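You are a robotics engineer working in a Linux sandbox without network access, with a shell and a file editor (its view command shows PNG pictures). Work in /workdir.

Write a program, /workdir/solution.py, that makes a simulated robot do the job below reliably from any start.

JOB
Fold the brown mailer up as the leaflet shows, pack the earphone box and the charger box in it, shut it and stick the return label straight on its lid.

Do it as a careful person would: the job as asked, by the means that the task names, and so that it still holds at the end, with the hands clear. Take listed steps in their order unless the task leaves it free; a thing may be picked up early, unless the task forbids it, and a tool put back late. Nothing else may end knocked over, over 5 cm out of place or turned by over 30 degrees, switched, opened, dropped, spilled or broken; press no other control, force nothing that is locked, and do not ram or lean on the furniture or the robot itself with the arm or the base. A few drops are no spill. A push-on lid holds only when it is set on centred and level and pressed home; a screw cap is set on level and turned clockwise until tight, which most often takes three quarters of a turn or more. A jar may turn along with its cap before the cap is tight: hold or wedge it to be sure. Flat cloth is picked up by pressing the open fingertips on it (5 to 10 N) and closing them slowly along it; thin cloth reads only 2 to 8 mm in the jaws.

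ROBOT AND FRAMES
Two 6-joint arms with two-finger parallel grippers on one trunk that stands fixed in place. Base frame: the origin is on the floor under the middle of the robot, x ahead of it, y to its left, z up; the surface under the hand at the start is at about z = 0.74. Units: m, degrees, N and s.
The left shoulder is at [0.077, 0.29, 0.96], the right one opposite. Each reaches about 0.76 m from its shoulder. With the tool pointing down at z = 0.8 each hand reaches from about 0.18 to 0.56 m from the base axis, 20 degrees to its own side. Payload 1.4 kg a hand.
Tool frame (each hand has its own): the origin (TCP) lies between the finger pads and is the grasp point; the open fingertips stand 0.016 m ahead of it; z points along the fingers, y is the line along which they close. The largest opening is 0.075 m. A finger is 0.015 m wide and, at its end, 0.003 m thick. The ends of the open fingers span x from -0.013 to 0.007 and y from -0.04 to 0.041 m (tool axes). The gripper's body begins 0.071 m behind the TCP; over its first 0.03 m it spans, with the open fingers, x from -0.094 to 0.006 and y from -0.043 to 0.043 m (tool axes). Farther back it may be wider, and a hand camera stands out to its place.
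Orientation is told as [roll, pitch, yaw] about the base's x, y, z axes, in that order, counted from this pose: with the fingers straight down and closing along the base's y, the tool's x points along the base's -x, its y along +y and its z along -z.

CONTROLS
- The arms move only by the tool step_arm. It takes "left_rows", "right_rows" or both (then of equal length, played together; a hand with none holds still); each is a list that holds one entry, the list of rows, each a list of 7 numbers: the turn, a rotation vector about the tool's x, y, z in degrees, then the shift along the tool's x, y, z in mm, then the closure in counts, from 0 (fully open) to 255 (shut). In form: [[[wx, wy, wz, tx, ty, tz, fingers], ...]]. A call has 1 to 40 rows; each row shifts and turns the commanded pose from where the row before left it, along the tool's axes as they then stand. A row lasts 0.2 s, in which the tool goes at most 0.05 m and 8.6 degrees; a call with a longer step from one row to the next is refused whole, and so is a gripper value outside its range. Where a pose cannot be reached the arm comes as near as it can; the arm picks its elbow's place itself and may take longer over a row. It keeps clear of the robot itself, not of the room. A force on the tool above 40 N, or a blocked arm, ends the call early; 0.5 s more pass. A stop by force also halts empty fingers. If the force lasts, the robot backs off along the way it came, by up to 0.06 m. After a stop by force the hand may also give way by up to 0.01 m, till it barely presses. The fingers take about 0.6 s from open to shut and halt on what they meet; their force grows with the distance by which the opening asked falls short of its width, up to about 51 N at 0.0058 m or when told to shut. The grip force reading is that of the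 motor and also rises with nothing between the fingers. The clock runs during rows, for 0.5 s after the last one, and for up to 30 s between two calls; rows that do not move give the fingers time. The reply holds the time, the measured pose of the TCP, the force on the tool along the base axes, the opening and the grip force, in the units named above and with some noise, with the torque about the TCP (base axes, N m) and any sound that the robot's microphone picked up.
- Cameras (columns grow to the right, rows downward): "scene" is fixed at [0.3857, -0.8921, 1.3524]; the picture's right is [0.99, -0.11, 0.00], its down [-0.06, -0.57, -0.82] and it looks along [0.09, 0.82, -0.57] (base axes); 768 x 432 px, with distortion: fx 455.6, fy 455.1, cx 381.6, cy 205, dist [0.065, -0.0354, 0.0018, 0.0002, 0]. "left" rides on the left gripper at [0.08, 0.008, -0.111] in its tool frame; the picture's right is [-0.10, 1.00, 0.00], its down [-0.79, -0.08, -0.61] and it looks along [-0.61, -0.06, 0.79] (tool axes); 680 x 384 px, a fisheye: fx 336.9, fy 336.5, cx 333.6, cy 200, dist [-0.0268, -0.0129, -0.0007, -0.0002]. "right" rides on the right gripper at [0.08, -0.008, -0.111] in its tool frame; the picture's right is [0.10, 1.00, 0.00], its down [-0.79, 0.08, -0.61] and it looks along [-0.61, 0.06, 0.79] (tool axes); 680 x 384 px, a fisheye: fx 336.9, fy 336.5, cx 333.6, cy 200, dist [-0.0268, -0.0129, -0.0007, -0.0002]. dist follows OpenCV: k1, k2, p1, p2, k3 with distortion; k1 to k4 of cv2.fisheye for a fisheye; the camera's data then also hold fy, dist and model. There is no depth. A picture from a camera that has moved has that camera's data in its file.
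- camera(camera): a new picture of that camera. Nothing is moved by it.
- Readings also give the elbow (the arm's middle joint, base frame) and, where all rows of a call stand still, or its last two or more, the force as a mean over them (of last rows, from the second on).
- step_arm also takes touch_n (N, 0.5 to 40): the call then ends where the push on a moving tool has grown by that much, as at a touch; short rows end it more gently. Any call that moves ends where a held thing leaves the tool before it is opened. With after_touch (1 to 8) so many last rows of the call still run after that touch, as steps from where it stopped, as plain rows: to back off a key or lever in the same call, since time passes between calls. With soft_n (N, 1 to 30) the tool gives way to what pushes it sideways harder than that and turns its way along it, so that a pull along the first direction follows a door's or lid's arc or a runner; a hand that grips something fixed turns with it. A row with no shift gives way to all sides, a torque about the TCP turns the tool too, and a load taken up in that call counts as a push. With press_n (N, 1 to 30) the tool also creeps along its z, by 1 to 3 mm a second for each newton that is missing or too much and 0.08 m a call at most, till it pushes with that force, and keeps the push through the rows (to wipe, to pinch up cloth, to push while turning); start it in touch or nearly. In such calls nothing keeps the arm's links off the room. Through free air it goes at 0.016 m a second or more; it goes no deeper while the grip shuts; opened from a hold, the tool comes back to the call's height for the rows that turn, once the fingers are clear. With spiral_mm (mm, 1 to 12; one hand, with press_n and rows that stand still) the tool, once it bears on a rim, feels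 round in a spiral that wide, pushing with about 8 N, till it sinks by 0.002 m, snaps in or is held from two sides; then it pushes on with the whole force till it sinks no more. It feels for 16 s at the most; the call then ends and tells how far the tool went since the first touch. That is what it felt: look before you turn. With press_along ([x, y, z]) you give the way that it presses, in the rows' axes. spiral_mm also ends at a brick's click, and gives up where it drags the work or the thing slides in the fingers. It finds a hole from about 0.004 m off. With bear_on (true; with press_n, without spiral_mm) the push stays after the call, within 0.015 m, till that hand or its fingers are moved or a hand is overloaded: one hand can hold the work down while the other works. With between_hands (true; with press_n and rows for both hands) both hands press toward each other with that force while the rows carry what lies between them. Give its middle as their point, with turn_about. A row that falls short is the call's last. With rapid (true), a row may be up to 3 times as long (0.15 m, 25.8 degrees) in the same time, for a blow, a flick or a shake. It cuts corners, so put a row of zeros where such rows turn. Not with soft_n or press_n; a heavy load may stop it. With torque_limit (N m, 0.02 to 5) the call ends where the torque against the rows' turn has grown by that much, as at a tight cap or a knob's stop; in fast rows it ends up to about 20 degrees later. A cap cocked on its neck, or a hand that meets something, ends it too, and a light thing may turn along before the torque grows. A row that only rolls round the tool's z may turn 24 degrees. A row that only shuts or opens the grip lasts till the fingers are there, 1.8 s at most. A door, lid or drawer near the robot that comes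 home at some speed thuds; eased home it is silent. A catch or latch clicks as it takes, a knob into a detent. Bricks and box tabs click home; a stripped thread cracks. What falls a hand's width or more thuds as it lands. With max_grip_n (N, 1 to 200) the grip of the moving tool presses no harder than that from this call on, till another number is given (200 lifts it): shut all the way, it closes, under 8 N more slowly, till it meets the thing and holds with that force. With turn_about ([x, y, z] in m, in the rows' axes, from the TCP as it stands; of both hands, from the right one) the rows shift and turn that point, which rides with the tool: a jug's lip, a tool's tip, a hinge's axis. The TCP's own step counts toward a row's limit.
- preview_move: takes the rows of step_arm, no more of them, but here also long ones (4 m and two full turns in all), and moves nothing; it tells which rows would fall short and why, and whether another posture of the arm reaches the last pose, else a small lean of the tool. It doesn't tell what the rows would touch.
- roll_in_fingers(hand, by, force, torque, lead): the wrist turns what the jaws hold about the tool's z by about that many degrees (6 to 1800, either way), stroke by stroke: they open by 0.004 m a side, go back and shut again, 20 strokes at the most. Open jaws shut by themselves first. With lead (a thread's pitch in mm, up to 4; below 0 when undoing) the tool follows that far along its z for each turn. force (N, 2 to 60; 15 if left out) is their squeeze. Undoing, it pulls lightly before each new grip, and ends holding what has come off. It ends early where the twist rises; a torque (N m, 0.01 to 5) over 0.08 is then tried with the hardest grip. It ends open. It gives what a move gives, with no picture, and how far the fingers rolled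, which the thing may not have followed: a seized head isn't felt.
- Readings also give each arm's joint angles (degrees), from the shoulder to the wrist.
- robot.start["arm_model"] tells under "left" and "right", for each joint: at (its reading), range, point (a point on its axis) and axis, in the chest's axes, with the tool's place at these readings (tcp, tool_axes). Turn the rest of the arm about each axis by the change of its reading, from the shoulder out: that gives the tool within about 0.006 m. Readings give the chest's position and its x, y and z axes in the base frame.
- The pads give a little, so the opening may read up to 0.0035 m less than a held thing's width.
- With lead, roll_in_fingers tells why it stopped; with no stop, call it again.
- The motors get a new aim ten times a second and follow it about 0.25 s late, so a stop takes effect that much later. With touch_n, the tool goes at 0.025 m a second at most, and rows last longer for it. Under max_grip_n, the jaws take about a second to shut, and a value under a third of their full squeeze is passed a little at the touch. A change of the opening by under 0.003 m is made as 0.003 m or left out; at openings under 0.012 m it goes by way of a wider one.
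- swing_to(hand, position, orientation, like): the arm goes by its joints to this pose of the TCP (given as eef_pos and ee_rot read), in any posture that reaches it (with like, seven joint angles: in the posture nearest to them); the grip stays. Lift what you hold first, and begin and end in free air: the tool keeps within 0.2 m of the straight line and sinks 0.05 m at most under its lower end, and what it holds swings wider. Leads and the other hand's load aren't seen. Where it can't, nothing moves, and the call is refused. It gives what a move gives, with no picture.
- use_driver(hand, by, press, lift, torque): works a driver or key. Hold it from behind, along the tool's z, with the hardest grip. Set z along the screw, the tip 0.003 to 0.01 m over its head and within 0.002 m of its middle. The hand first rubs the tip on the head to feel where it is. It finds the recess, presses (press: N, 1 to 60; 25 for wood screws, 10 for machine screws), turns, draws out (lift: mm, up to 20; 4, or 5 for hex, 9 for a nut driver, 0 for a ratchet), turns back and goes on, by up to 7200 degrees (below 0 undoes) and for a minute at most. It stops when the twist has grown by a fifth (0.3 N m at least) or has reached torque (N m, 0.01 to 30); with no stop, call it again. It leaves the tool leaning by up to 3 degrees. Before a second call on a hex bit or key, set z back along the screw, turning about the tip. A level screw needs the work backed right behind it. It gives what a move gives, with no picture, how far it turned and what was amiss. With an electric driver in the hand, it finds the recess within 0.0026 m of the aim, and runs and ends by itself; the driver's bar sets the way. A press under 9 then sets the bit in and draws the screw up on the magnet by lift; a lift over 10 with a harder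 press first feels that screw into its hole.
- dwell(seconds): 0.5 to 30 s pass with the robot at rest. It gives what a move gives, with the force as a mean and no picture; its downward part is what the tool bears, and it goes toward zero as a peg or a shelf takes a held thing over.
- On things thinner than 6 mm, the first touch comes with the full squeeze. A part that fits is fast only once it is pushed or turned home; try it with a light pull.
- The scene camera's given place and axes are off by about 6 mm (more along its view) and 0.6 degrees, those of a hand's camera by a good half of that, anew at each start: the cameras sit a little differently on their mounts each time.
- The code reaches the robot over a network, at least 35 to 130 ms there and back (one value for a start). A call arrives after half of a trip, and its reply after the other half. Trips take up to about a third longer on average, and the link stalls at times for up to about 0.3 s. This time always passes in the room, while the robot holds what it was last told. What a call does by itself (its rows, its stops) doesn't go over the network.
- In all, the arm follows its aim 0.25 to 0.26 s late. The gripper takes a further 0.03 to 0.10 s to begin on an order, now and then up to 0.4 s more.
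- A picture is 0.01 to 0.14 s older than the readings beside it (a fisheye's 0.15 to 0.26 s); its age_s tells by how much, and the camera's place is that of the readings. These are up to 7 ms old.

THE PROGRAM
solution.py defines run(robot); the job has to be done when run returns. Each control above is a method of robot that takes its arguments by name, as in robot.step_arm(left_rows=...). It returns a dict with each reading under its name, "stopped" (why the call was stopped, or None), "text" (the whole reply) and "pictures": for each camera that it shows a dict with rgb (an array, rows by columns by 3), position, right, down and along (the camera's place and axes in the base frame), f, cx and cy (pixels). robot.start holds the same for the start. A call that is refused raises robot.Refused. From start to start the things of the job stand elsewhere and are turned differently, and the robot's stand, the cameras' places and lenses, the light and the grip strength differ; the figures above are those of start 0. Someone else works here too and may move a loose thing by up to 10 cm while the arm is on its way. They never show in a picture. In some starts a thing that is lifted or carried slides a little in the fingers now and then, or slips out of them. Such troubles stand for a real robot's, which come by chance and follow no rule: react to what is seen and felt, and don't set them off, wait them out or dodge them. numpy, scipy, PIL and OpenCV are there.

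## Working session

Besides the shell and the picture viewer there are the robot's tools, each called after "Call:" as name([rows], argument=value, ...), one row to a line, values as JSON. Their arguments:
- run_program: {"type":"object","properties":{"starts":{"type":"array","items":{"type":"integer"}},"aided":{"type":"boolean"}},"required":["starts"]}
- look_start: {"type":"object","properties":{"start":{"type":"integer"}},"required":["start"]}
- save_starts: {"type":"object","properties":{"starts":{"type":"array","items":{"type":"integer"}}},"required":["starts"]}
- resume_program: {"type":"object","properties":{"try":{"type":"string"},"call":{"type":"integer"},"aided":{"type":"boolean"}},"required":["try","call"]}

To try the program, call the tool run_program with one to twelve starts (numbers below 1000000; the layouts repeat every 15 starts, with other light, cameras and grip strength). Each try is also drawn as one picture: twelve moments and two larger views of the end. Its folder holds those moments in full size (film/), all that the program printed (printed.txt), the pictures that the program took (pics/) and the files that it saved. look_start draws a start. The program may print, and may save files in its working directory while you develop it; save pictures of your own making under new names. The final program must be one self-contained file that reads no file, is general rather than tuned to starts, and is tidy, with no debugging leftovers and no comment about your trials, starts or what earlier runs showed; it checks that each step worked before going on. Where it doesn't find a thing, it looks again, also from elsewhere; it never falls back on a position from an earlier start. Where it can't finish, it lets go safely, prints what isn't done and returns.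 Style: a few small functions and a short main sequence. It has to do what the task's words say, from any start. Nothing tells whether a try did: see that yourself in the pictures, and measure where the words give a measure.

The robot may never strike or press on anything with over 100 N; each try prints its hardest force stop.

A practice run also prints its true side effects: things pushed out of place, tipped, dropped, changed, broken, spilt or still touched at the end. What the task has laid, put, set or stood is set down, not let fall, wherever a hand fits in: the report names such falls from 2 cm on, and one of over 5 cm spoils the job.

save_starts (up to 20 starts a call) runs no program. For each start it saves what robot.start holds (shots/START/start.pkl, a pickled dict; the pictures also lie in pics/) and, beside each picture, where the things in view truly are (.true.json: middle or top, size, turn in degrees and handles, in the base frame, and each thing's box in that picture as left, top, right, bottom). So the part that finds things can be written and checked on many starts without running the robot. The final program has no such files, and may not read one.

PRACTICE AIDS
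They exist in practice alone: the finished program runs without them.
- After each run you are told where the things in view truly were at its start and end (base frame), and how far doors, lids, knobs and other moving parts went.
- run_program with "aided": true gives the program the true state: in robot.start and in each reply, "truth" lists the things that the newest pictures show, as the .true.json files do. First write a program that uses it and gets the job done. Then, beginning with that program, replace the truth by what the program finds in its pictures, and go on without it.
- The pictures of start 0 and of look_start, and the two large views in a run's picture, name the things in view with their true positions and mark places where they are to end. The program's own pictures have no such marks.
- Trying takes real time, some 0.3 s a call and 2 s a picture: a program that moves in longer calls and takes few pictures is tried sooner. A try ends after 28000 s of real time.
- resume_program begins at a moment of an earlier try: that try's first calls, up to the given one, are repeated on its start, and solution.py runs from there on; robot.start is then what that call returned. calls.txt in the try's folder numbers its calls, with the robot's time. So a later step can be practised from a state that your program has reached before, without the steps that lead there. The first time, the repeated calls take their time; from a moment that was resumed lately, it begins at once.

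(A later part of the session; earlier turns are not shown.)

```bash
cd /workdir && cat model.py job.py
```

```text
from core import *

# ---------------------------------------------------------------- the mailer
# Its frame: X to the right, Y from the front wall to the lid, Z up from the table; lengths in mm.


def both_halves(half):
    return half + [(-x, y) for x, y in half[::-1] if x]


def make_panels():
    """Each panel of the flat blank: its parent, the way it extends, its crease's place, its outline."""
    panels = {
        'base': (None, (0, 0), 0, both_halves([(93.3, -56.5), (93.3, 56.5)])),
        'front': ('base', (0, -1), 56.5, both_halves([(0, -112.5), (7, -115.5), (10, -123), (90, -123), (90, -56.5)])),
        'back': ('base', (0, 1), 56.5, both_halves([(90, 56.5), (90, 123.5)])),
        'lid': ('back', (0, 1), 123.5, both_halves([(82.5, 123.5), (82.5, 233.5)])),
        'flap': ('lid', (0, 1), 233.5, both_halves([(77, 233.5), (77, 275), (74, 285), (67, 292), (57, 294.5)]))}
    ear = [(90, 59.5), (138, 59.5), (141, 62.5), (141, 105.5), (116, 120), (90, 120.5)]
    inner = [(167.1, 53.5), (230.5, 50.7), (230.5, 40), (233.5, 39), (233.5, 21), (230.5, 20)]
    for side, sign in (('right', 1), ('left', -1)):
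        for name, parent, crease, outline in (
                ('front ear', 'front', 90, [(x, -y) for x, y in ear]),
                ('back ear', 'back', 90, ear),
                ('outer', 'base', 93.3, [(93.3, -58), (160.3, -57.7), (160.3, 57.7), (93.3, 58)]),
                ('top', side + ' outer', 160.3, [(160.3, -53.5), (167.1, -53.5), (167.1, 53.5), (160.3, 53.5)]),
                ('inner', side + ' top', 167.1, inner + [(x, -y) for x, y in inner[::-1]]),
                ('wing', 'lid', 82.3, [(82.3, 127), (102, 133.3), (122, 150), (139, 173), (139, 206), (82.3, 226)])):
            panels[side + ' ' + name] = (parent, (sign, 0), crease, [(sign * x, y) for x, y in outline])
    return panels


def make_rim():
    """Points along all outlines: the panel's number, the point, and the outline's direction there."""
    owner, points, along = [], [], []
    for number, (*_, outline) in enumerate(PANELS.values()):
        for a, b in zip(np.array(outline), np.roll(outline, -1, 0)):
            count = int(np.ceil(np.linalg.norm(b - a) / 5))
            for t in (np.arange(count) + .5) / count:
                owner.append(number)
                points.append([*(a + (b - a) * t) * MM, 0])
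                along.append([*unit(b - a), 0])
    return np.array(owner), np.array(points), np.array(along)


PANELS = make_panels()
OWNER, RIM, ALONG = make_rim()


def fold(angles):
    """Where each panel goes when the creases stand at these angles."""
    places = {}
    for name, (parent, way, crease, _) in PANELS.items():
        R = turn(np.radians(angles.get(name, 0)) * np.array([way[1], -way[0], 0]))
        point = np.array([way[0] * crease * MM, way[1] * crease * MM, CARD / 2])
        places[name] = places.get(parent, np.eye(4)) @ pose(R, point - R @ point)
    return places


def carry(angles, owner, points):
    M = np.array(list(fold(angles).values()))[owner]
    return np.einsum('nij,nj->ni', M[:, :3, :3], points) + M[:, :3, 3]


def silhouette(picture, camera, angles):
    """The rim points that bound the mailer in the picture: owners, flat points, pixels and outward normals."""
    owner, points = np.r_[OWNER, OWNER], np.r_[RIM, RIM + (0, 0, CARD)]
    pixels = project(picture, camera, carry(angles, owner, points))
    ahead = project(picture, camera, carry(angles, owner, points + np.r_[ALONG, ALONG] * MM))
    normals = unit(ahead - pixels + 1e-9)[:, ::-1] * (1, -1)
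    zoom = 2
    mask = np.zeros(np.array(picture['rgb'].shape[:2]) * zoom, np.uint8)
    for number in range(len(PANELS)):
        low, high = np.rint(pixels[owner == number] * zoom * 8).clip(-1e5, 1e5).astype(np.int32).reshape(2, -1, 2)
        for polygon in (low, high, (low + high) // 2):
            cv2.fillPoly(mask, [polygon], 1, shift=3)
        for a, b in zip(low, high):
            cv2.line(mask, a, b, 1, 1, shift=3)
    mask = cv2.morphologyEx(mask, cv2.MORPH_CLOSE, np.ones((9, 9))).astype(np.float32)
    across = sample(mask, (pixels[:, None] + normals[:, None] * np.array([-4, -1.2, 1.2, 4])[:, None]) * zoom)
    normals *= np.where(across[:, :1] > across[:, 3:], 1, -1)
    keep = (np.minimum(across[:, :2].sum(1), across[:, 2:].sum(1)) < .3) & (np.abs(across[:, 0] - across[:, 3]) > .9)
    keep &= ((pixels - np.roll(pixels, len(RIM), 0)) * normals).sum(1) >= 0
    return owner[keep], points[keep], pixels[keep], normals[keep]


def colours(picture):
    """How brown each pixel is, and how bright."""
    rgb = cv2.GaussianBlur(picture['rgb'].astype(np.float32), (0, 0), .7)
    return (rgb[..., 0] - rgb[..., 2]) / (rgb.sum(2) + 15), rgb.mean(2)


def card_edges(brown, bright, pixels, normals, reach):
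    """How far along each normal the card ends, and whether such an end was found."""
    steps = np.arange(-reach - 3, reach + 3.01, .5)
    line = pixels[:, None] + normals[:, None] * steps[:, None]
    w, v = sample(brown, line), sample(bright, line)
    drop = np.nan_to_num(w[:, 4:-8] - w[:, 8:-4]) * (v[:, 12:] > .5 * v[:, :-12]) * (w[:, :-12] > .04) * (w[:, 12:] < .03)
    i, k = np.arange(len(pixels)), drop.argmax(1).clip(1, drop.shape[1] - 2)
    a, b, c = drop[i, k - 1], drop[i, k], drop[i, k + 1]
    return steps[6:-6][k] + .25 * (a - c) / np.minimum(a - 2 * b + c, -1e-6), (b > .04) & (b >= np.maximum(a, c))


def track(picture, camera, angles, loose, sway, slide, reaches):
    """Fits the card's edges in the picture, given the camera's pose in the mailer's frame.

    The camera may be off by sway (mm, degrees), the mailer may have slid on the table by slide (mm, degrees)
    and the loose creases may be off by so many degrees. Gives the camera's pose, the mailer's slide,
    the creases' angles, and the number of edge points that fit."""
    brown, bright = colours(picture)
    spread = np.r_[[sway[0] * MM] * 3, [np.radians(sway[1])] * 3, [slide[0] * MM] * 2, np.radians([slide[1], *loose.values()])]
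    x, count = np.zeros(len(spread)), 0

    def state(x):
        slid = pose(turn((0, 0, x[8])), (x[6], x[7], 0))
        turned = {name: angles.get(name, 0) + np.degrees(a) for name, a in zip(loose, x[9:])}
        return inv(slid) @ nudge(camera, x[:6]), slid, {**angles, **turned}

    for reach in reaches:
        owner, points, pixels, normals = silhouette(picture, *state(x)[::2])
        if len(owner) < 20:
            break
        shift, found = card_edges(brown, bright, pixels, normals, reach)
        target = pixels + normals * shift[:, None]

        def miss(x):
            C, _, A = state(x)
            return ((project(picture, C, carry(A, owner, points)) - target) * normals).sum(1)

        J = (np.array([miss(x + 1e-5 * e) for e in np.eye(len(x))]) - miss(x)).T / 1e-5
        prior = np.diag((max(1.5, reach / 2) / spread) ** 2)
        for _ in range(4):
            r = miss(x)
            weight = found / (1 + (r / max(.7, reach / 5)) ** 2)
            x = x - np.linalg.solve(J.T @ (J * weight[:, None]) + prior, J.T @ (weight * r) + prior @ x)
        count = int((found & (np.abs(miss(x)) < 1)).sum())
        track.info = owner, pixels, normals, found, miss(x)
    return (*state(x), count)
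from model import *

NATURAL = rz(90) @ DOWN
OPEN, SHUT = 0, 255


class Hand(Arm):
    """An arm that works at the mailer. In the places given to it, +X is the mailer's side that is its own."""

    def __init__(self, start, side):
        super().__init__(start, side)
        self.flip = np.diag([-self.sign, 1, 1.])
        self.box, self.shifts = np.eye(4), []

    def at(self, x, y, z, yaw=0, pitch=0, lean=0, finger=0, push=(0, 0, 0), twist=(0, 0, 0), roll=0, spin=0):
        """A waypoint: a fingertip at (x, y, z) mm, the wrist pitched toward the camera and leaning outward."""
        R = rx(roll) @ rz(yaw) @ ry(lean) @ rx(pitch) @ rz(spin) @ NATURAL
        p = (np.array([x, y, z]) - R @ (6.5, -finger, 16)) * MM
        torque = np.cross(R @ (6.5, -finger, 0) * MM, push) + twist
        M, B = pose(self.flip @ R @ np.diag([1, -self.sign, 1]), self.flip @ p), self.box[:3, :3] @ self.flip
        return self.box @ M, np.r_[B @ push, -self.sign * B @ torque]

    def tip(self, finger=0, M=None):
        M = self.now if M is None else M
        return self.flip @ apply(inv(self.box) @ M, (.0065, self.sign * finger * MM, .016)) / MM

    def route(self, waypoints, speed, spin):
        steps, (A, a) = [], (self.goal, self.push)
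        for B, b in waypoints:
            count = int(np.ceil(max(np.linalg.norm(B[:3, 3] - A[:3, 3]) / MM / speed, np.linalg.norm(b - a) / 4,
                                    np.degrees(np.linalg.norm(turn_of(B @ inv(A)))) / spin, 1)))
            steps += [(blend(A, B, t), a + (b - a) * t) for t in np.arange(1, count + 1) / count]
            A, a = B, b
        return steps

    def stay(self):
        return self.goal, self.push

    def shifted(self, x, y, z):
        return pose(p=self.box[:3, :3] @ self.flip @ (x, y, z) * MM) @ self.goal, np.zeros(6)


def counts(opening):
    return int(round(SHUT * (1 - min(opening, 75) / 75)))


def arc(angle):
    """The unit vectors along and across a panel that is folded by this angle: (outward, up) each."""
    c, s = np.cos(np.radians(angle)), np.sin(np.radians(angle))
    return np.array([c, s]), np.array([-s, c])


class Job:
    worst = 0
    def __init__(self, robot):
        self.robot = robot
        self.left, self.right = Hand(robot.start, 'left'), Hand(robot.start, 'right')
        self.angles, self.sightings, self.box = {}, [], np.eye(4)

    def call(self, name, **arguments):
        reply = getattr(self.robot, name)(**arguments)
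        if 't' in reply:
            self.reply = reply
            self.left.read(reply)
            self.right.read(reply)
        return reply

    def move(self, paths, speed=30, spin=5., **options):
        """Takes each hand along its waypoints, together; tells whether they got through."""
        steps = {hand: hand.route(waypoints, speed, spin) for hand, waypoints in paths.items()}
        rows = {hand: [] for hand in paths}
        for i in range(max(map(len, steps.values()))):
            moves = {hand: hand.advance(*path[min(i, len(path) - 1)]) for hand, path in steps.items()}
            parts = 1 + int(max(max(np.linalg.norm(S[:3, 3]) / .048, np.linalg.norm(turn_of(S)) / .145) for S in moves.values()))
            for hand, S in moves.items():
                rows[hand] += hand.rows(S, parts)
                self.worst = max(self.worst, hand.shortfall)
        for first in range(0, max(map(len, rows.values())), 40):
            reply = self.call('step_arm', **{hand.side + '_rows': [r[first:first + 40]] for hand, r in rows.items()}, **options)
            if reply['stopped'] or 'out of reach' in reply['text']:
                for hand in (self.left, self.right) if reply['stopped'] else paths:
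                    hand.take_up()
                return False
        return True

    def go(self, hand, *waypoints, grip=None, **options):
        if grip is not None:
            hand.grip = grip
        return self.move({hand: waypoints}, **options)

    def picture(self, name):
        return self.call('camera', camera=name)['pictures'][name]

    def view(self, hand):
        self.go(hand, hand.stay())
        return self.picture(hand.side), hand.now @ hand.mount

    def place(self, box):
        """Takes the mailer to lie there, and carries over what each hand had found of its own error."""
        for hand in (self.left, self.right):
            hand.box = box @ inv(self.box) @ hand.box
        self.box = box

    def look(self, hand, loose=None, slide=(2, 1), reaches=(16, 10, 6, 4, 4)):
        """Finds the mailer anew, as this hand has to reach for it, and measures the loose creases."""
        picture, camera = self.view(hand)
        seen, slid, angles, count = track(picture, inv(self.box) @ camera, self.angles, loose or {}, (3, .8), slide, reaches)
        if count < 40:
            return False
        self.place(self.box @ slid)
        R, tip = self.box[:3, :3], apply(hand.now, (0, 0, .016))
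        hand.box = pose(R, tip - R @ apply(seen @ inv(camera), tip))
        self.angles = angles
        return True

    def sight(self, hand):
        """Notes where the hand's camera is over the flat blank, for the calibration."""
        picture, camera = self.view(hand)
        seen, _, _, count = track(picture, inv(self.box) @ camera, {}, {}, (20, 4), (1, 1), (40, 30, 30, 20, 12, 8, 5, 4, 4))
        hand.shifts.append(mount_shift(picture, hand))
        if count > 80:
            self.sightings.append((hand, hand.q + hand.bias(hand.q) - hand.offset, seen))
        return count

    def calibrate(self):
        """Fits both arms' joint offsets, their cameras' mounts and the blank's place to the sightings."""
        hands = (self.left, self.right)
        mounts = [pose(p=np.median(hand.shifts or [(0, 0, 0)], 0)) @ hand.given_mount for hand in hands]

        def miss(x):
            box, out = nudge(self.box, (x[24], x[25], 0, 0, 0, x[26])), []
            for hand, q, seen in self.sightings:
                i = hands.index(hand)
                E = inv(box @ seen) @ hand.fk(q + x[12 * i:12 * i + 6]) @ nudge(mounts[i], x[12 * i + 6:12 * i + 12])
                out += [*(apply(E, (0, 0, .15)) - (0, 0, .15)) / MM, *np.degrees(turn_of(E)) * 3]
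            return np.r_[out, x / np.r_[([.04] * 6 + [.0005] * 3 + [.005] * 3) * 2, .01, .01, .02]]

        fit = least_squares(miss, np.r_[self.left.offset, np.zeros(6), self.right.offset, np.zeros(9)], loss='soft_l1', f_scale=2, x_scale=.01, ftol=1e-3)
        for i, hand in enumerate(hands):
            hand.offset, hand.mount = fit.x[12 * i:12 * i + 6], nudge(mounts[i], fit.x[12 * i + 6:12 * i + 12])
        self.box = self.left.box = self.right.box = nudge(self.box, (fit.x[24], fit.x[25], 0, 0, 0, fit.x[26]))
        return fit.fun[:-27].reshape(-1, 6)
```

```bash
cd /workdir && cat dev.py ops.py solution.py tt.py ikt.py top.py mont.py p.sh
```

```text
# development helpers (never part of the final program)
import pickle, os, time, glob
from job import *
import job, model
def fmt(): np.set_printoptions(precision=1, suppress=True, linewidth=170)
def things(r): return {t['name']: t for t in r.get('truth', [])}
NAMES={'front wall':'front','back wall':'back','lid':'lid','tuck flap':'flap'}
def short(n):
    n=n.replace('brown mailer ','')
    return NAMES.get(n) or n.replace(' wall top',' top').replace(' wall','').replace('lid wing','wing')
class Dev(Job):
    calls=0; true={}; quiet=False
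    def call(s, name, **kw):
        r = Job.call(s,name,**kw); s.calls += 1
        if 't' in r:
            odd = [l for l in r['text'].split('\n') if not l.startswith(('left_', 'right_', 'chest', 't:','stops so far')) and 'allow' not in l]
            if odd: print('  NOTE', s.calls, r['t'], odd)
        if name=='camera':
            s.truth=things(r); s.true={**s.true,**{short(n):t['now'] for n,t in s.truth.items() if 'now' in t}}; s.pic=r['pictures'][kw['camera']]
        return r
    def move(s,paths,**kw):
        s.worst=0; ok=Job.move(s,paths,**kw)
        if s.worst>.001: print('  IK SHORT',s.calls,round(s.worst*1000,1),[(h.side,np.degrees(h.wanted)) for h in paths])
        return ok
    def look(s,hand,loose=None,**kw):
        old=hand.tip(); ok=Job.look(s,hand,loose,**kw)
        o,px,n,f,r=track.info
        print('look',s.calls,hand.side,ok,(f&(abs(r)<1)).sum(),'/',len(f),'moved',hand.tip()-old,'box',s.box[:2,3]*1000,'%.1f'%heading(s.box),' '.join('%s %.0f(%.0f)'%(k,s.angles.get(k,0),s.true.get(k,-99)) for k in loose or {}))
        import tt; cv2.imwrite('look_%03d.jpg'%s.calls,tt.draw(s.pic,inv(hand.box)@hand.now@hand.mount,s.angles))
        return ok
    def check(s,paths,tag=''):
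        import copy; rows={}; n=max(map(len,paths.values()))
        for h,w in paths.items():
            g=copy.copy(h); w=list(w)+[w[-1]]*(n-len(w)); rows[h.side+'_rows']=[[g.rows(g.advance(*x),1)[0] for x in w]]
        try: t=s.robot.preview_move(**rows)['text']
        except Exception as e: t=str(e)
        s.calls+=1; print('check',tag,t[:300].replace('\n',' | '))
    def tell(s, hand, tag='', finger=0):
        print('%-8s' % tag, s.calls, hand.side[0], 'tip', hand.tip(finger), 'goal', hand.tip(finger,hand.goal), 'F', hand.flip@hand.box[:3, :3].T @ hand.force, 'op %.1f' % (hand.opening * 1000))
    def ang(s, tag='', cams=('scene',), use=False):
        T = {}
        for c in cams: s.picture(c); T.update(s.truth)
        m = T.get('brown mailer', {}); fresh={short(n) for n in T}
        print('  ANG', tag, s.calls, m.get('centre'), m.get('yaw'), m.get('tilt'), ' '.join('%s=%.0f%s' % (n.replace('right ','R').replace('left ','L'), a, '' if n in fresh else '?') for n, a in sorted(s.true.items()) if abs(a) > 1))
        if use: s.angles=dict(s.true)
        return T
    def save(s, name):
        r = s.call('dwell', seconds=.5); robot = s.robot; s.robot = None; s.stage = name; s.pic=None
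        pickle.dump(s, open('/workdir/state/%s.pkl' % key(r), 'wb')); s.robot = robot
        print('CHECKPOINT', name, 'call', s.calls, 't', r['t'])
def key(r): return '%.1f_%.4f_%.4f' % (r['t'], r['left_eef_pos'][0], r['right_eef_pos'][1])
def begin(robot,cls=Dev):
    import tt; fmt()
    if robot.start['t'] == 0: return cls(robot)
    me = np.array(key(robot.start).split('_'), float)
    f = min(glob.glob('/workdir/state/*.pkl'), key=lambda f: np.abs((np.array(f.split('/')[-1][:-4].split('_'), float) - me) * [.01, 1, 1]).sum())
    print('resume', f, me); s = pickle.load(open(f, 'rb')); s.robot = robot; s.left.read(robot.start); s.right.read(robot.start); s.reply=robot.start
    return s
Z3=np.zeros(6)
VIEWS=[(60,0,170,0,0,0),(0,0,70,0,25,0),(110,60,60,0,0,-30),(150,0,60,0,0,35),(130,160,80,0,15,30),(100,90,55,90,0,0),(50,-30,55,90,0,25),(150,0,60,90,35,0),(120,0,140,45,0,0)]
def aided_setup(s):
    m = things(s.robot.start)['brown mailer']; s.place(pose(rz(m['yaw']), [*m['centre'][:2], TABLE])); L,R=s.left,s.right
    for h,o in ((R,L),(L,R)):
        s.go(o,o.at(290,0,170))
        for i,v in enumerate(VIEWS):
            s.go(h,h.at(*v),speed=40,spin=8); n=s.sight(h); print(n,end=' ')
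            if i==0: s.calibrate()
    t=time.time(); r=s.calibrate(); print(time.time()-t,'\n',r); print(s.box[:2,3]*1000,heading(s.box))
    for h in (L,R): print(np.degrees(h.offset),np.array(h.shifts).T*1000)
from job import *


def hold(job, hand, x, y, force=18, **turned):
    """Presses the card to the table with both open fingertips."""
    job.go(hand, hand.at(x, y, 70, **turned), grip=OPEN)
    job.look(hand)
    job.go(hand, *[hand.at(x, y, z, push=(0, 0, -f), **turned)
                   for z, f in ((25, 0), (14, 0), (9, 0), (5, 0), (3, 1), (3, 2), (3, 4), (3, force))], speed=20)


def let_go(job, hand, rise=70):
    job.go(hand, hand.shifted(0, 0, 0), hand.shifted(0, 0, rise))


def pry(job, hand, edge, yaw, side, width, top=50, squeeze=15, press=22, pitch=0, torque=.33, gap=4):
    """One fingertip stands at the crease, the other grips the cut edge; the hand tips over with the panel."""
    way = side * rz(yaw)[:, 0]

    def at(z=0, angle=0, span=width, down=0, twist=0, out=0):
        return hand.at(*((*edge, 3 + z) - way * (span - out)), yaw=yaw, pitch=pitch, lean=side * (2.5 - angle),
                       finger=-side * span / 2, push=(0, 0, -down), twist=np.cross(way, (0, 0, twist)))

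    above = dict(span=75, out=gap)
    job.go(hand, at(45, **above), grip=OPEN)
    job.look(hand)
    job.go(hand, at(12, **above), at(12, **above))
    job.look(hand, reaches=(8, 5, 4, 4))
    job.go(hand, at(6, **above), at(2, **above), at(down=2, twist=-.07, **above), at(down=4, twist=-.2, **above))
    job.tell(hand, 'edge', side * 37.5)
    job.go(hand, at(down=4, twist=-.2), at(down=4, twist=-.2), grip=counts(width), max_grip_n=200)
    job.go(hand, at(down=press, twist=-.2))
    job.tell(hand, 'edge', side * hand.opening * 500)
    job.go(hand, *[at(down=press, twist=-.2)] * 2, grip=SHUT, max_grip_n=squeeze)
    job.tell(hand, 'edge', side * hand.opening * 500)
    job.go(hand, *[at(0, a, down=press, twist=torque * min(1, a / 15)) for a in range(5, top + 1, 5)], spin=6)
    job.tell(hand, 'edge', side * hand.opening * 500); job.ang('top', (hand.side,))
    job.go(hand, *[at(0, a, down=press, twist=torque * max(0, 1 - (top - a) / 25)) for a in range(top - 5, top - 26, -5)], spin=6)
    job.go(hand, at(0, top - 25, down=press / 2), grip=counts(width + 5))
    job.go(hand, at(0, top - 25), at(60, top - 30))
    job.ang('set', (hand.side,), use=True)


def sweep_lid(job, hand, last, back_to, bite=5.):
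    def at(a, load=0., out=0., aside=0):
        u, n = arc(a)
        pitch = np.interp(a, [25, 90], [16, 0])
        tip = (56.5, 0) + (164 + out) * u + 20 * np.array([np.sin(np.radians(pitch)), -1]) if a < 90 else (56.5, 0) + 144 * u - out * n
        tip += np.interp(a, [40, 90], [0, 2]) * -n
        force = load * 2.3 * n - np.interp(a, [40, 90], [bite, .5]) * u * (out == 0)
        return hand.at(90 + aside, *tip, lean=np.interp(a, [60, 120], [28, 42]), pitch=pitch, push=(0, *force))

    first = job.angles['back']
    job.go(hand, at(first, out=18, aside=45), grip=SHUT, max_grip_n=200)
    job.look(hand, {'back': 8})
    first = job.angles['back']
    job.go(hand, at(first, out=18), at(first, out=8), at(first), at(first), speed=20)
    job.tell(hand, 'bite')
    job.go(hand, *[at(a, min(1, (a - first) / (14 + .4 * first))) for a in np.arange(first + 4, last, 5)], at(last, 1), speed=20)
    job.tell(hand, 'over'); job.tell(job.left, 'held'); job.ang('', ('left', 'right', 'scene'))
    job.go(hand, *[at(a, (a - back_to) / (last - back_to), out=.1) for a in np.linspace(last, back_to, 9)], at(back_to - 5, out=15), at(back_to - 5, out=15, aside=70), speed=25)
    job.ang('free', ('left', 'right'), use=True)


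def fold_back_wall(job):
    L, R = job.left, job.right
    pry(job, R, (111, 120.5), 90, 1, 64, top=52)
    assert job.angles['back'] > 4
    job.go(R, R.at(170, 100, 110), R.at(170, 220, 90, lean=28, pitch=15))
    hold(job, L, -10, -20, pitch=22, force=20)
    job.save('pried')


def raise_back_wall(job):
    sweep_lid(job, job.right, 102, 50)
    assert job.angles['back'] > 30
    let_go(job, job.left)
    job.save('half')


def finish_back_wall(job):
    L, R = job.left, job.right
    hold(job, L, 172, 0, 25, yaw=90, pitch=35)
    sweep_lid(job, R, 160, 84, 3)
    let_go(job, L)
import sys; sys.path.insert(0,'/workdir')
from dev import *
from ops import *
def run(robot):
    s=begin(robot); aided_setup(s); s.save('cal')
from model import *
import glob,time,json
def load(f):
    d=json.load(open(f[:-4]+'.json')); d['rgb']=cv2.imread(f)[...,::-1].copy(); return d
def draw(p,C,A,scale=1):
    im=(255*(p['rgb'][...,::-1]/255.)**.7).astype(np.uint8); im=cv2.resize(im,None,fx=scale,fy=scale)
    for z in (CARD/2,):
        for q in project(p,C,carry(A,OWNER,RIM+[0,0,z])): cv2.circle(im,tuple(np.rint((q+.5)*scale).clip(-1e4,1e4).astype(int).tolist()),0,(255,255,0),-1)
    if hasattr(track,'info'):
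        o,px,n,f,r=track.info
        for q,ff,rr in zip(px,f,r): cv2.circle(im,tuple(np.rint((q+.5)*scale).astype(int).tolist()),1,(0,255,0) if ff and abs(rr)<1 else (0,0,255),-1)
    return im
if __name__=='__main__':
    fs=sorted(glob.glob('runs/015*/pics/*right.png')); print(fs); print(open(fs[0][:-4]+'.json').read())
    ims=[]
    for f,a in ((fs[-1],77),(fs[3],30)):
        p=load(f); box=pose(rz(-83),[.382,-.038,TABLE]); t=time.time()
        C,A,n=track(p,inv(box)@camera_pose(p),{'right inner':a-10},{'right inner':20},reaches=(40,30,20,12,8,5,4,4)); print(A,n,time.time()-t)
        ims.append(draw(p,C,A,1))
    cv2.imwrite('pics/a.png',np.hstack(ims))
import pickle,glob,sys
from dev import *
fmt()
def st(name):
    for f in sorted(glob.glob('state/*.pkl'),key=os.path.getmtime)[::-1]:
        s=pickle.load(open(f,'rb'))
        if s.stage==name: return s
def q(h,w,tag=''):
    a=h.wanted; 
    for t in (.25,.5,.75,1): a,e=h.ik(blend(h.fk(a),w[0],t),a)
    print(tag,np.degrees(a),'err %.1f'%(e*1000))
if __name__=='__main__':
    s=st('cal'); R=s.right
    for yaw,p,l in ((71,0,5),(66,28,5),(60,30,5),(71,35,4),(50,30,5)): q(R,R.at(120,222,0,yaw=yaw,pitch=p,lean=l,finger=37.5),(yaw,p,l))
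import pickle,json,glob,sys
from core import *
import vis
ims=[]
for i in range(15):
    st=pickle.load(open(f'shots/{i}/start.pkl','rb')); p=st['pictures']['scene']
    S=300; xs=np.arange(1.0,0.0,-1/S); ys=np.arange(.6,-.7,-1/S)
    G=np.stack(np.broadcast_arrays(xs[:,None],ys[None],TABLE),-1)
    uv=project(p,camera_pose(p),G.reshape(-1,3)).reshape(*G.shape[:2],2)
    im=np.nan_to_num(sample(p['rgb'].astype(np.float32),uv)); im=(255*(im/255)**.7).astype(np.uint8)[...,::-1].copy()
    px=lambda q:(int((.6-q[1])*S),int((1-q[0])*S))
    for x in np.arange(.2,.9,.2): cv2.line(im,px((x,.6)),px((x,-.7)),(0,200,200),1)
    for y in (-.3,0,.3): cv2.line(im,px((0,y)),px((1,y)),(0,200,200),1)
    T={}
    for f in glob.glob(f'shots/{i}/pics/*.true.json'): T.update({t['name']:t for t in json.load(open(f))['things']})
    m=T['brown mailer']; M=pose(rz(m['yaw']),m['centre']); o=vis.outline()
    cv2.polylines(im,[np.array([px(q) for q in apply(M,np.c_[o,o[:,0]*0])])],True,(0,0,255),1)
    for n,sz,off,col in (('earphone box',(.088,.05),0,(255,255,0)),('charger box',(.08,.046),0,(0,128,255)),('return label',(.12,.118),.04,(255,0,255))):
        if n in T:
            t=T[n]; M=pose(rz(t['yaw']),t['centre']); c=np.array([[1,1,0],[1,-1,0],[-1,-1,0],[-1,1,0]])*[sz[0]/2,sz[1]/2,0]+[0,off,0]
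            cv2.polylines(im,[np.array([px(q) for q in apply(M,c)])],True,col,1)
    cv2.putText(im,str(i),(3,20),0,.7,(0,255,0),2); ims.append(im)
ims.append(ims[0]*0)
cv2.imwrite('pics/a.png',np.vstack([np.hstack(ims[i:i+4]) for i in range(0,16,4)]))
import sys,cv2,numpy as np,glob
# usage: mont.py run cols scale [patterns...]
run=sorted(glob.glob('/workdir/runs/'+sys.argv[1]+'*'))[-1]; cols=int(sys.argv[2]); sc=float(sys.argv[3]); ims=[]
for pat in sys.argv[4:]:
    crop=None
    if ':' in pat: pat,c=pat.split(':'); crop=list(map(int,c.split(',')))
    sl=slice(None)
    if '@' in pat: pat,c=pat.split('@'); sl=slice(*[int(x) if x else None for x in c.split('~')])
    for f in sorted(glob.glob(run+'/'+('' if '/' in pat else 'pics/')+pat+'.png'))[sl]:
        im=cv2.imread(f)
        if crop: im=im[crop[1]:crop[3],crop[0]:crop[2]]
        im=cv2.resize((255*(im/255.)**.7).astype(np.uint8),None,fx=sc,fy=sc,interpolation=cv2.INTER_CUBIC if sc>1 else cv2.INTER_AREA)
        cv2.putText(im,f.split('/')[-1][:-4],(3,14),0,.5,(0,255,255),1); ims.append(im)
H=max(i.shape[0] for i in ims); W=max(i.shape[1] for i in ims)
ims=[np.pad(i,((0,H-i.shape[0]),(0,W-i.shape[1]),(0,0))) for i in ims]
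while len(ims)%cols: ims.append(np.zeros_like(ims[0]))
cv2.imwrite('/workdir/pics/a.png',np.vstack([np.hstack(ims[i:i+cols]) for i in range(0,len(ims),cols)]))
#!/bin/bash
cat $(ls -d /workdir/runs/$1* | tail -1)/printed.txt
```

View /workdir/start0/pics/000_scene.png

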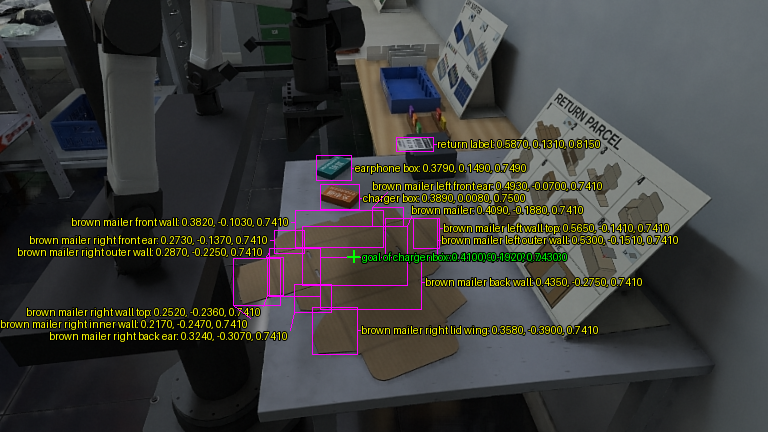

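```bash
cd /workdir && ls pics runs runs/030* runs/030*/film | head -120; ./p.sh 030; cat shots/8/pics/000_scene.true.json | head -c 3000
```

```text
pics:
a.png
leaf12.png
leaf4.png
m0.png
m1.png
m2.png

runs:
002_start8
003_start8
004_start8
005_start13
005_start4
005_start8
006_start4
007_start4
008_start4
009_start4
010_start4
011_start4
012_start4
013_start4
014_start4
015_start4
016_start8
017_start8
018_start8
019_start8
020_start8
021_start8
022_start8
023_start8
024_start8
025_start8
026_start8
027_start8
028_start8
029_start8
030_start8
031_start8

runs/030_start8:
calls.txt
film
film.png
look_019.jpg
look_022.jpg
look_036.jpg
look_041.jpg
look_054.jpg
look_058.jpg
pics
printed.txt
solution.py

runs/030_start8/film:
00_30s.png
01_36s.png
02_48s.png
03_54s.png
04_61s.png
05_74s.png
06_79s.png
07_90s.png
08_96s.png
09_104s.png
10_110s.png
11_112s.png
resume /workdir/state/31.4_0.2986_-0.3053.pkl [31.4  0.3 -0.3]
look 19 right True 158 / 349 moved [ 3.  -1.5 -6.7] yaw -90.4 
look 22 right True 180 / 312 moved [ 0.9 -1.  -1.2] yaw -90.5 
edge     23 r tip [110.6 121.4  -0.4] goal [111.  124.4  -0.3] F [ 0.  -3.3  6.7] op 74.8
edge     25 r tip [109.6 118.   -1.4] goal [111.  120.    0.2] F [ 0.8 -6.1 21.5] op 63.2
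edge     26 r tip [110.1 117.5  -1.4] goal [111.  117.8   0.3] F [ 0.3 -2.8 22.6] op 58.8
edge     27 r tip [113.8  91.9  40.9] goal [110.8  98.3  48.4] F [ 2.  -4.9 24.1] op 58.5
  ANG top 28 [0.344, -0.117, 0.742] -92.0 0 back=48 Rback ear=-5
  ANG set 32 [0.344, -0.118, 0.757] -90.0 15 back=15
look 36 left True 54 / 309 moved [ 9.3 -5.4 -4.8] yaw -88.0 
CHECKPOINT pried call 38 t 70.3
look 41 right True 58 / 113 moved [ 7.5  0.3 -4.6] yaw -89.7 back 14(15)
bite     42 r tip [ 89.8 219.   17.9] goal [ 90.  221.2  19.5] F [-0.1  6.3  1. ] op 0.0
over     43 r tip [ 91.9  52.5 139.6] goal [ 90.   28.6 141.4] F [-0.3  8.4  0.5] op 0.0
held     43 l tip [ -6.3 -24.4  -3.3] goal [-10. -20.   3.] F [ 1.9 -1.3 20.9] op 74.8
  ANG  46 [0.342, -0.118, 0.741] -90.0 0 back=82 lid=14 Rwing=6
  ANG free 49 [0.342, -0.118, 0.741] -90.0 0 back=36 lid=14? Rwing=1
CHECKPOINT half call 51 t 85.6
look 54 left True 178 / 340 moved [-10.    3.9   5.5] yaw -90.3 
look 58 right False 17 / 125 moved [-0.1  0.   0.1] yaw -89.7 back 36(35)
bite     59 r tip [ 90.3 194.   74. ] goal [ 90.  194.3  75.7] F [0.7 4.8 1.1] op 0.0
over     60 r tip [ 93.5 -52.9  49.8] goal [ 90.  -78.1  51.1] F [0.9 3.5 3.3] op 0.0
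held     60 l tip [179.4  -8.5  -4.5] goal [172.   0.   3.] F [ 2.5 -0.1 25.5] op 75.1
  ANG  63 [0.341, -0.119, 0.742] -91.0 0 back=35? Lback ear=-6 Linner=1 Lwing=-6 lid=24 Rback ear=-6 Rwing=22
  ANG free 66 [0.34, -0.119, 0.742] -91.0 0 back=128 Linner=1 Ltop=-1 Lwing=-4 lid=12 Rwing=10
CHECKPOINT back call 68 t 111.5
{"time_s": 0.0, "things": [{"name": "brown mailer", "centre": [0.346, -0.119, 0.741], "size": [0.186, 0.113, 0.003], "yaw": -91.0, "tilt": 0, "foot_top_z": [0.74, 0.743], "box": [317, 283, 417, 387]}, {"name": "earphone box", "centre": [0.285, 0.273, 0.749], "size": [0.088, 0.05, 0.018], "yaw": 2.0, "tilt": 0, "foot_top_z": [0.74, 0.758], "box": [272, 182, 318, 208]}, {"name": "brown mailer inside", "top": [0.35, -0.119, 0.743], "size": [0.142, 0.086], "yaw": -91.0}, {"name": "charger box", "centre": [0.406, 0.283, 0.75], "size": [0.08, 0.046, 0.02], "yaw": -30.0, "tilt": 0, "foot_top_z": [0.74, 0.76], "box": [330, 173, 372, 198]}, {"name": "return label", "centre": [0.547, 0.166, 0.815], "size": [0.06, 0.085, 0.0], "yaw": -59.0, "tilt": 0, "foot_top_z": [0.814, 0.816], "box": [407, 166, 459, 193]}, {"name": "brown mailer left inner wall", "centre": [0.348, 0.081, 0.741], "handles": [[0.348, 0.107, 0.741]], "moves": "turns", "axis": [1.0, -0.01, 0.0], "pivot": [0.348, 0.048, 0.741], "now": 0.0, "shut_open": [90.0, 0.0], "box": [311, 234, 374, 264]}, {"name": "brown mailer front wall", "centre": [0.256, -0.118, 0.741], "moves": "turns", "axis": [0.01, 1.0, 0.0], "pivot": [0.29, -0.118, 0.741], "now": 0.0, "shut_open": [90.0, 0.0], "box": [276, 294, 336, 395]}, {"name": "brown mailer left wall top", "centre": [0.348, 0.045, 0.741], "moves": "turns", "axis": [1.0, -0.01, 0.0], "pivot": [0.348, 0.041, 0.741], "now": 0.0, "shut_open": [90.0, 0.0], "box": [314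, 256, 375, 266]}, {"name": "brown mailer left front ear", "centre": [0.259, -0.003, 0.741], "handles": [[0.263, 0.016, 0.741]], "moves": "turns", "axis": [1.0, -0.01, 0.0], "pivot": [0.256, -0.028, 0.741], "now": -0.0, "shut_open": [90.0, 0.0], "box": [278, 274, 316, 300]}, {"name": "brown mailer left outer wall", "centre": [0.347, 0.008, 0.741], "moves": "turns", "axis": [1.0, -0.01, 0.0], "pivot": [0.347, -0.026, 0.741], "now": -0.0, "shut_open": [90.0, 0.0], "box": [312, 258, 385, 293]}, {"name": "brown mailer right front ear", "centre": [0.257, -0.233, 0.741], "handles": [[0.26, -0.253, 0.741]], "moves": "turns", "axis": [-1.0, 0.01, 0.0], "pivot": [0.255, -0.208, 0.741], "now": -0.0, "shut_open": [90.0, 0.0], "box": [286, 385, 339, 428]}, {"name": "label feeder", "centre": [0.582, 0.187, 0.777], "size": [0.12, 0.118, 0.075], "yaw": -59.0, "tilt": 0, "foot_top_z": [0.74, 0.815], "box": [407, 152, 488, 223]}, {"name": "brown mailer right outer wall", "centre": [0.345, -0.246, 0.741], "moves": "turns", "axis": [-1.0, 0.01, 0.0], "pivot": [0.345, -0.212, 0.741], "now": -0.0, "shut_open": [90.0, 0.0], "box": [335, 371, 432, 433]}, {"name": "brown mailer back wall", "centre": [0.436, -0.12, 0.741], "moves": "turns", "axis": [-0.01, -1.0, 0.0], "pivot": [0.403, -0.119, 0.741], "now": -0.0, "shut_open": [90.0, 0.0], "box": [386, 278, 461, 371]}, {"name": "brown mailer left back ear", "centre": [0.436, -0.005, 0.741], "handles": [[0.432, 0.015, 0.741]], "moves": "turns", "axis": [1.0, -0.01, 0.0], "p
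```

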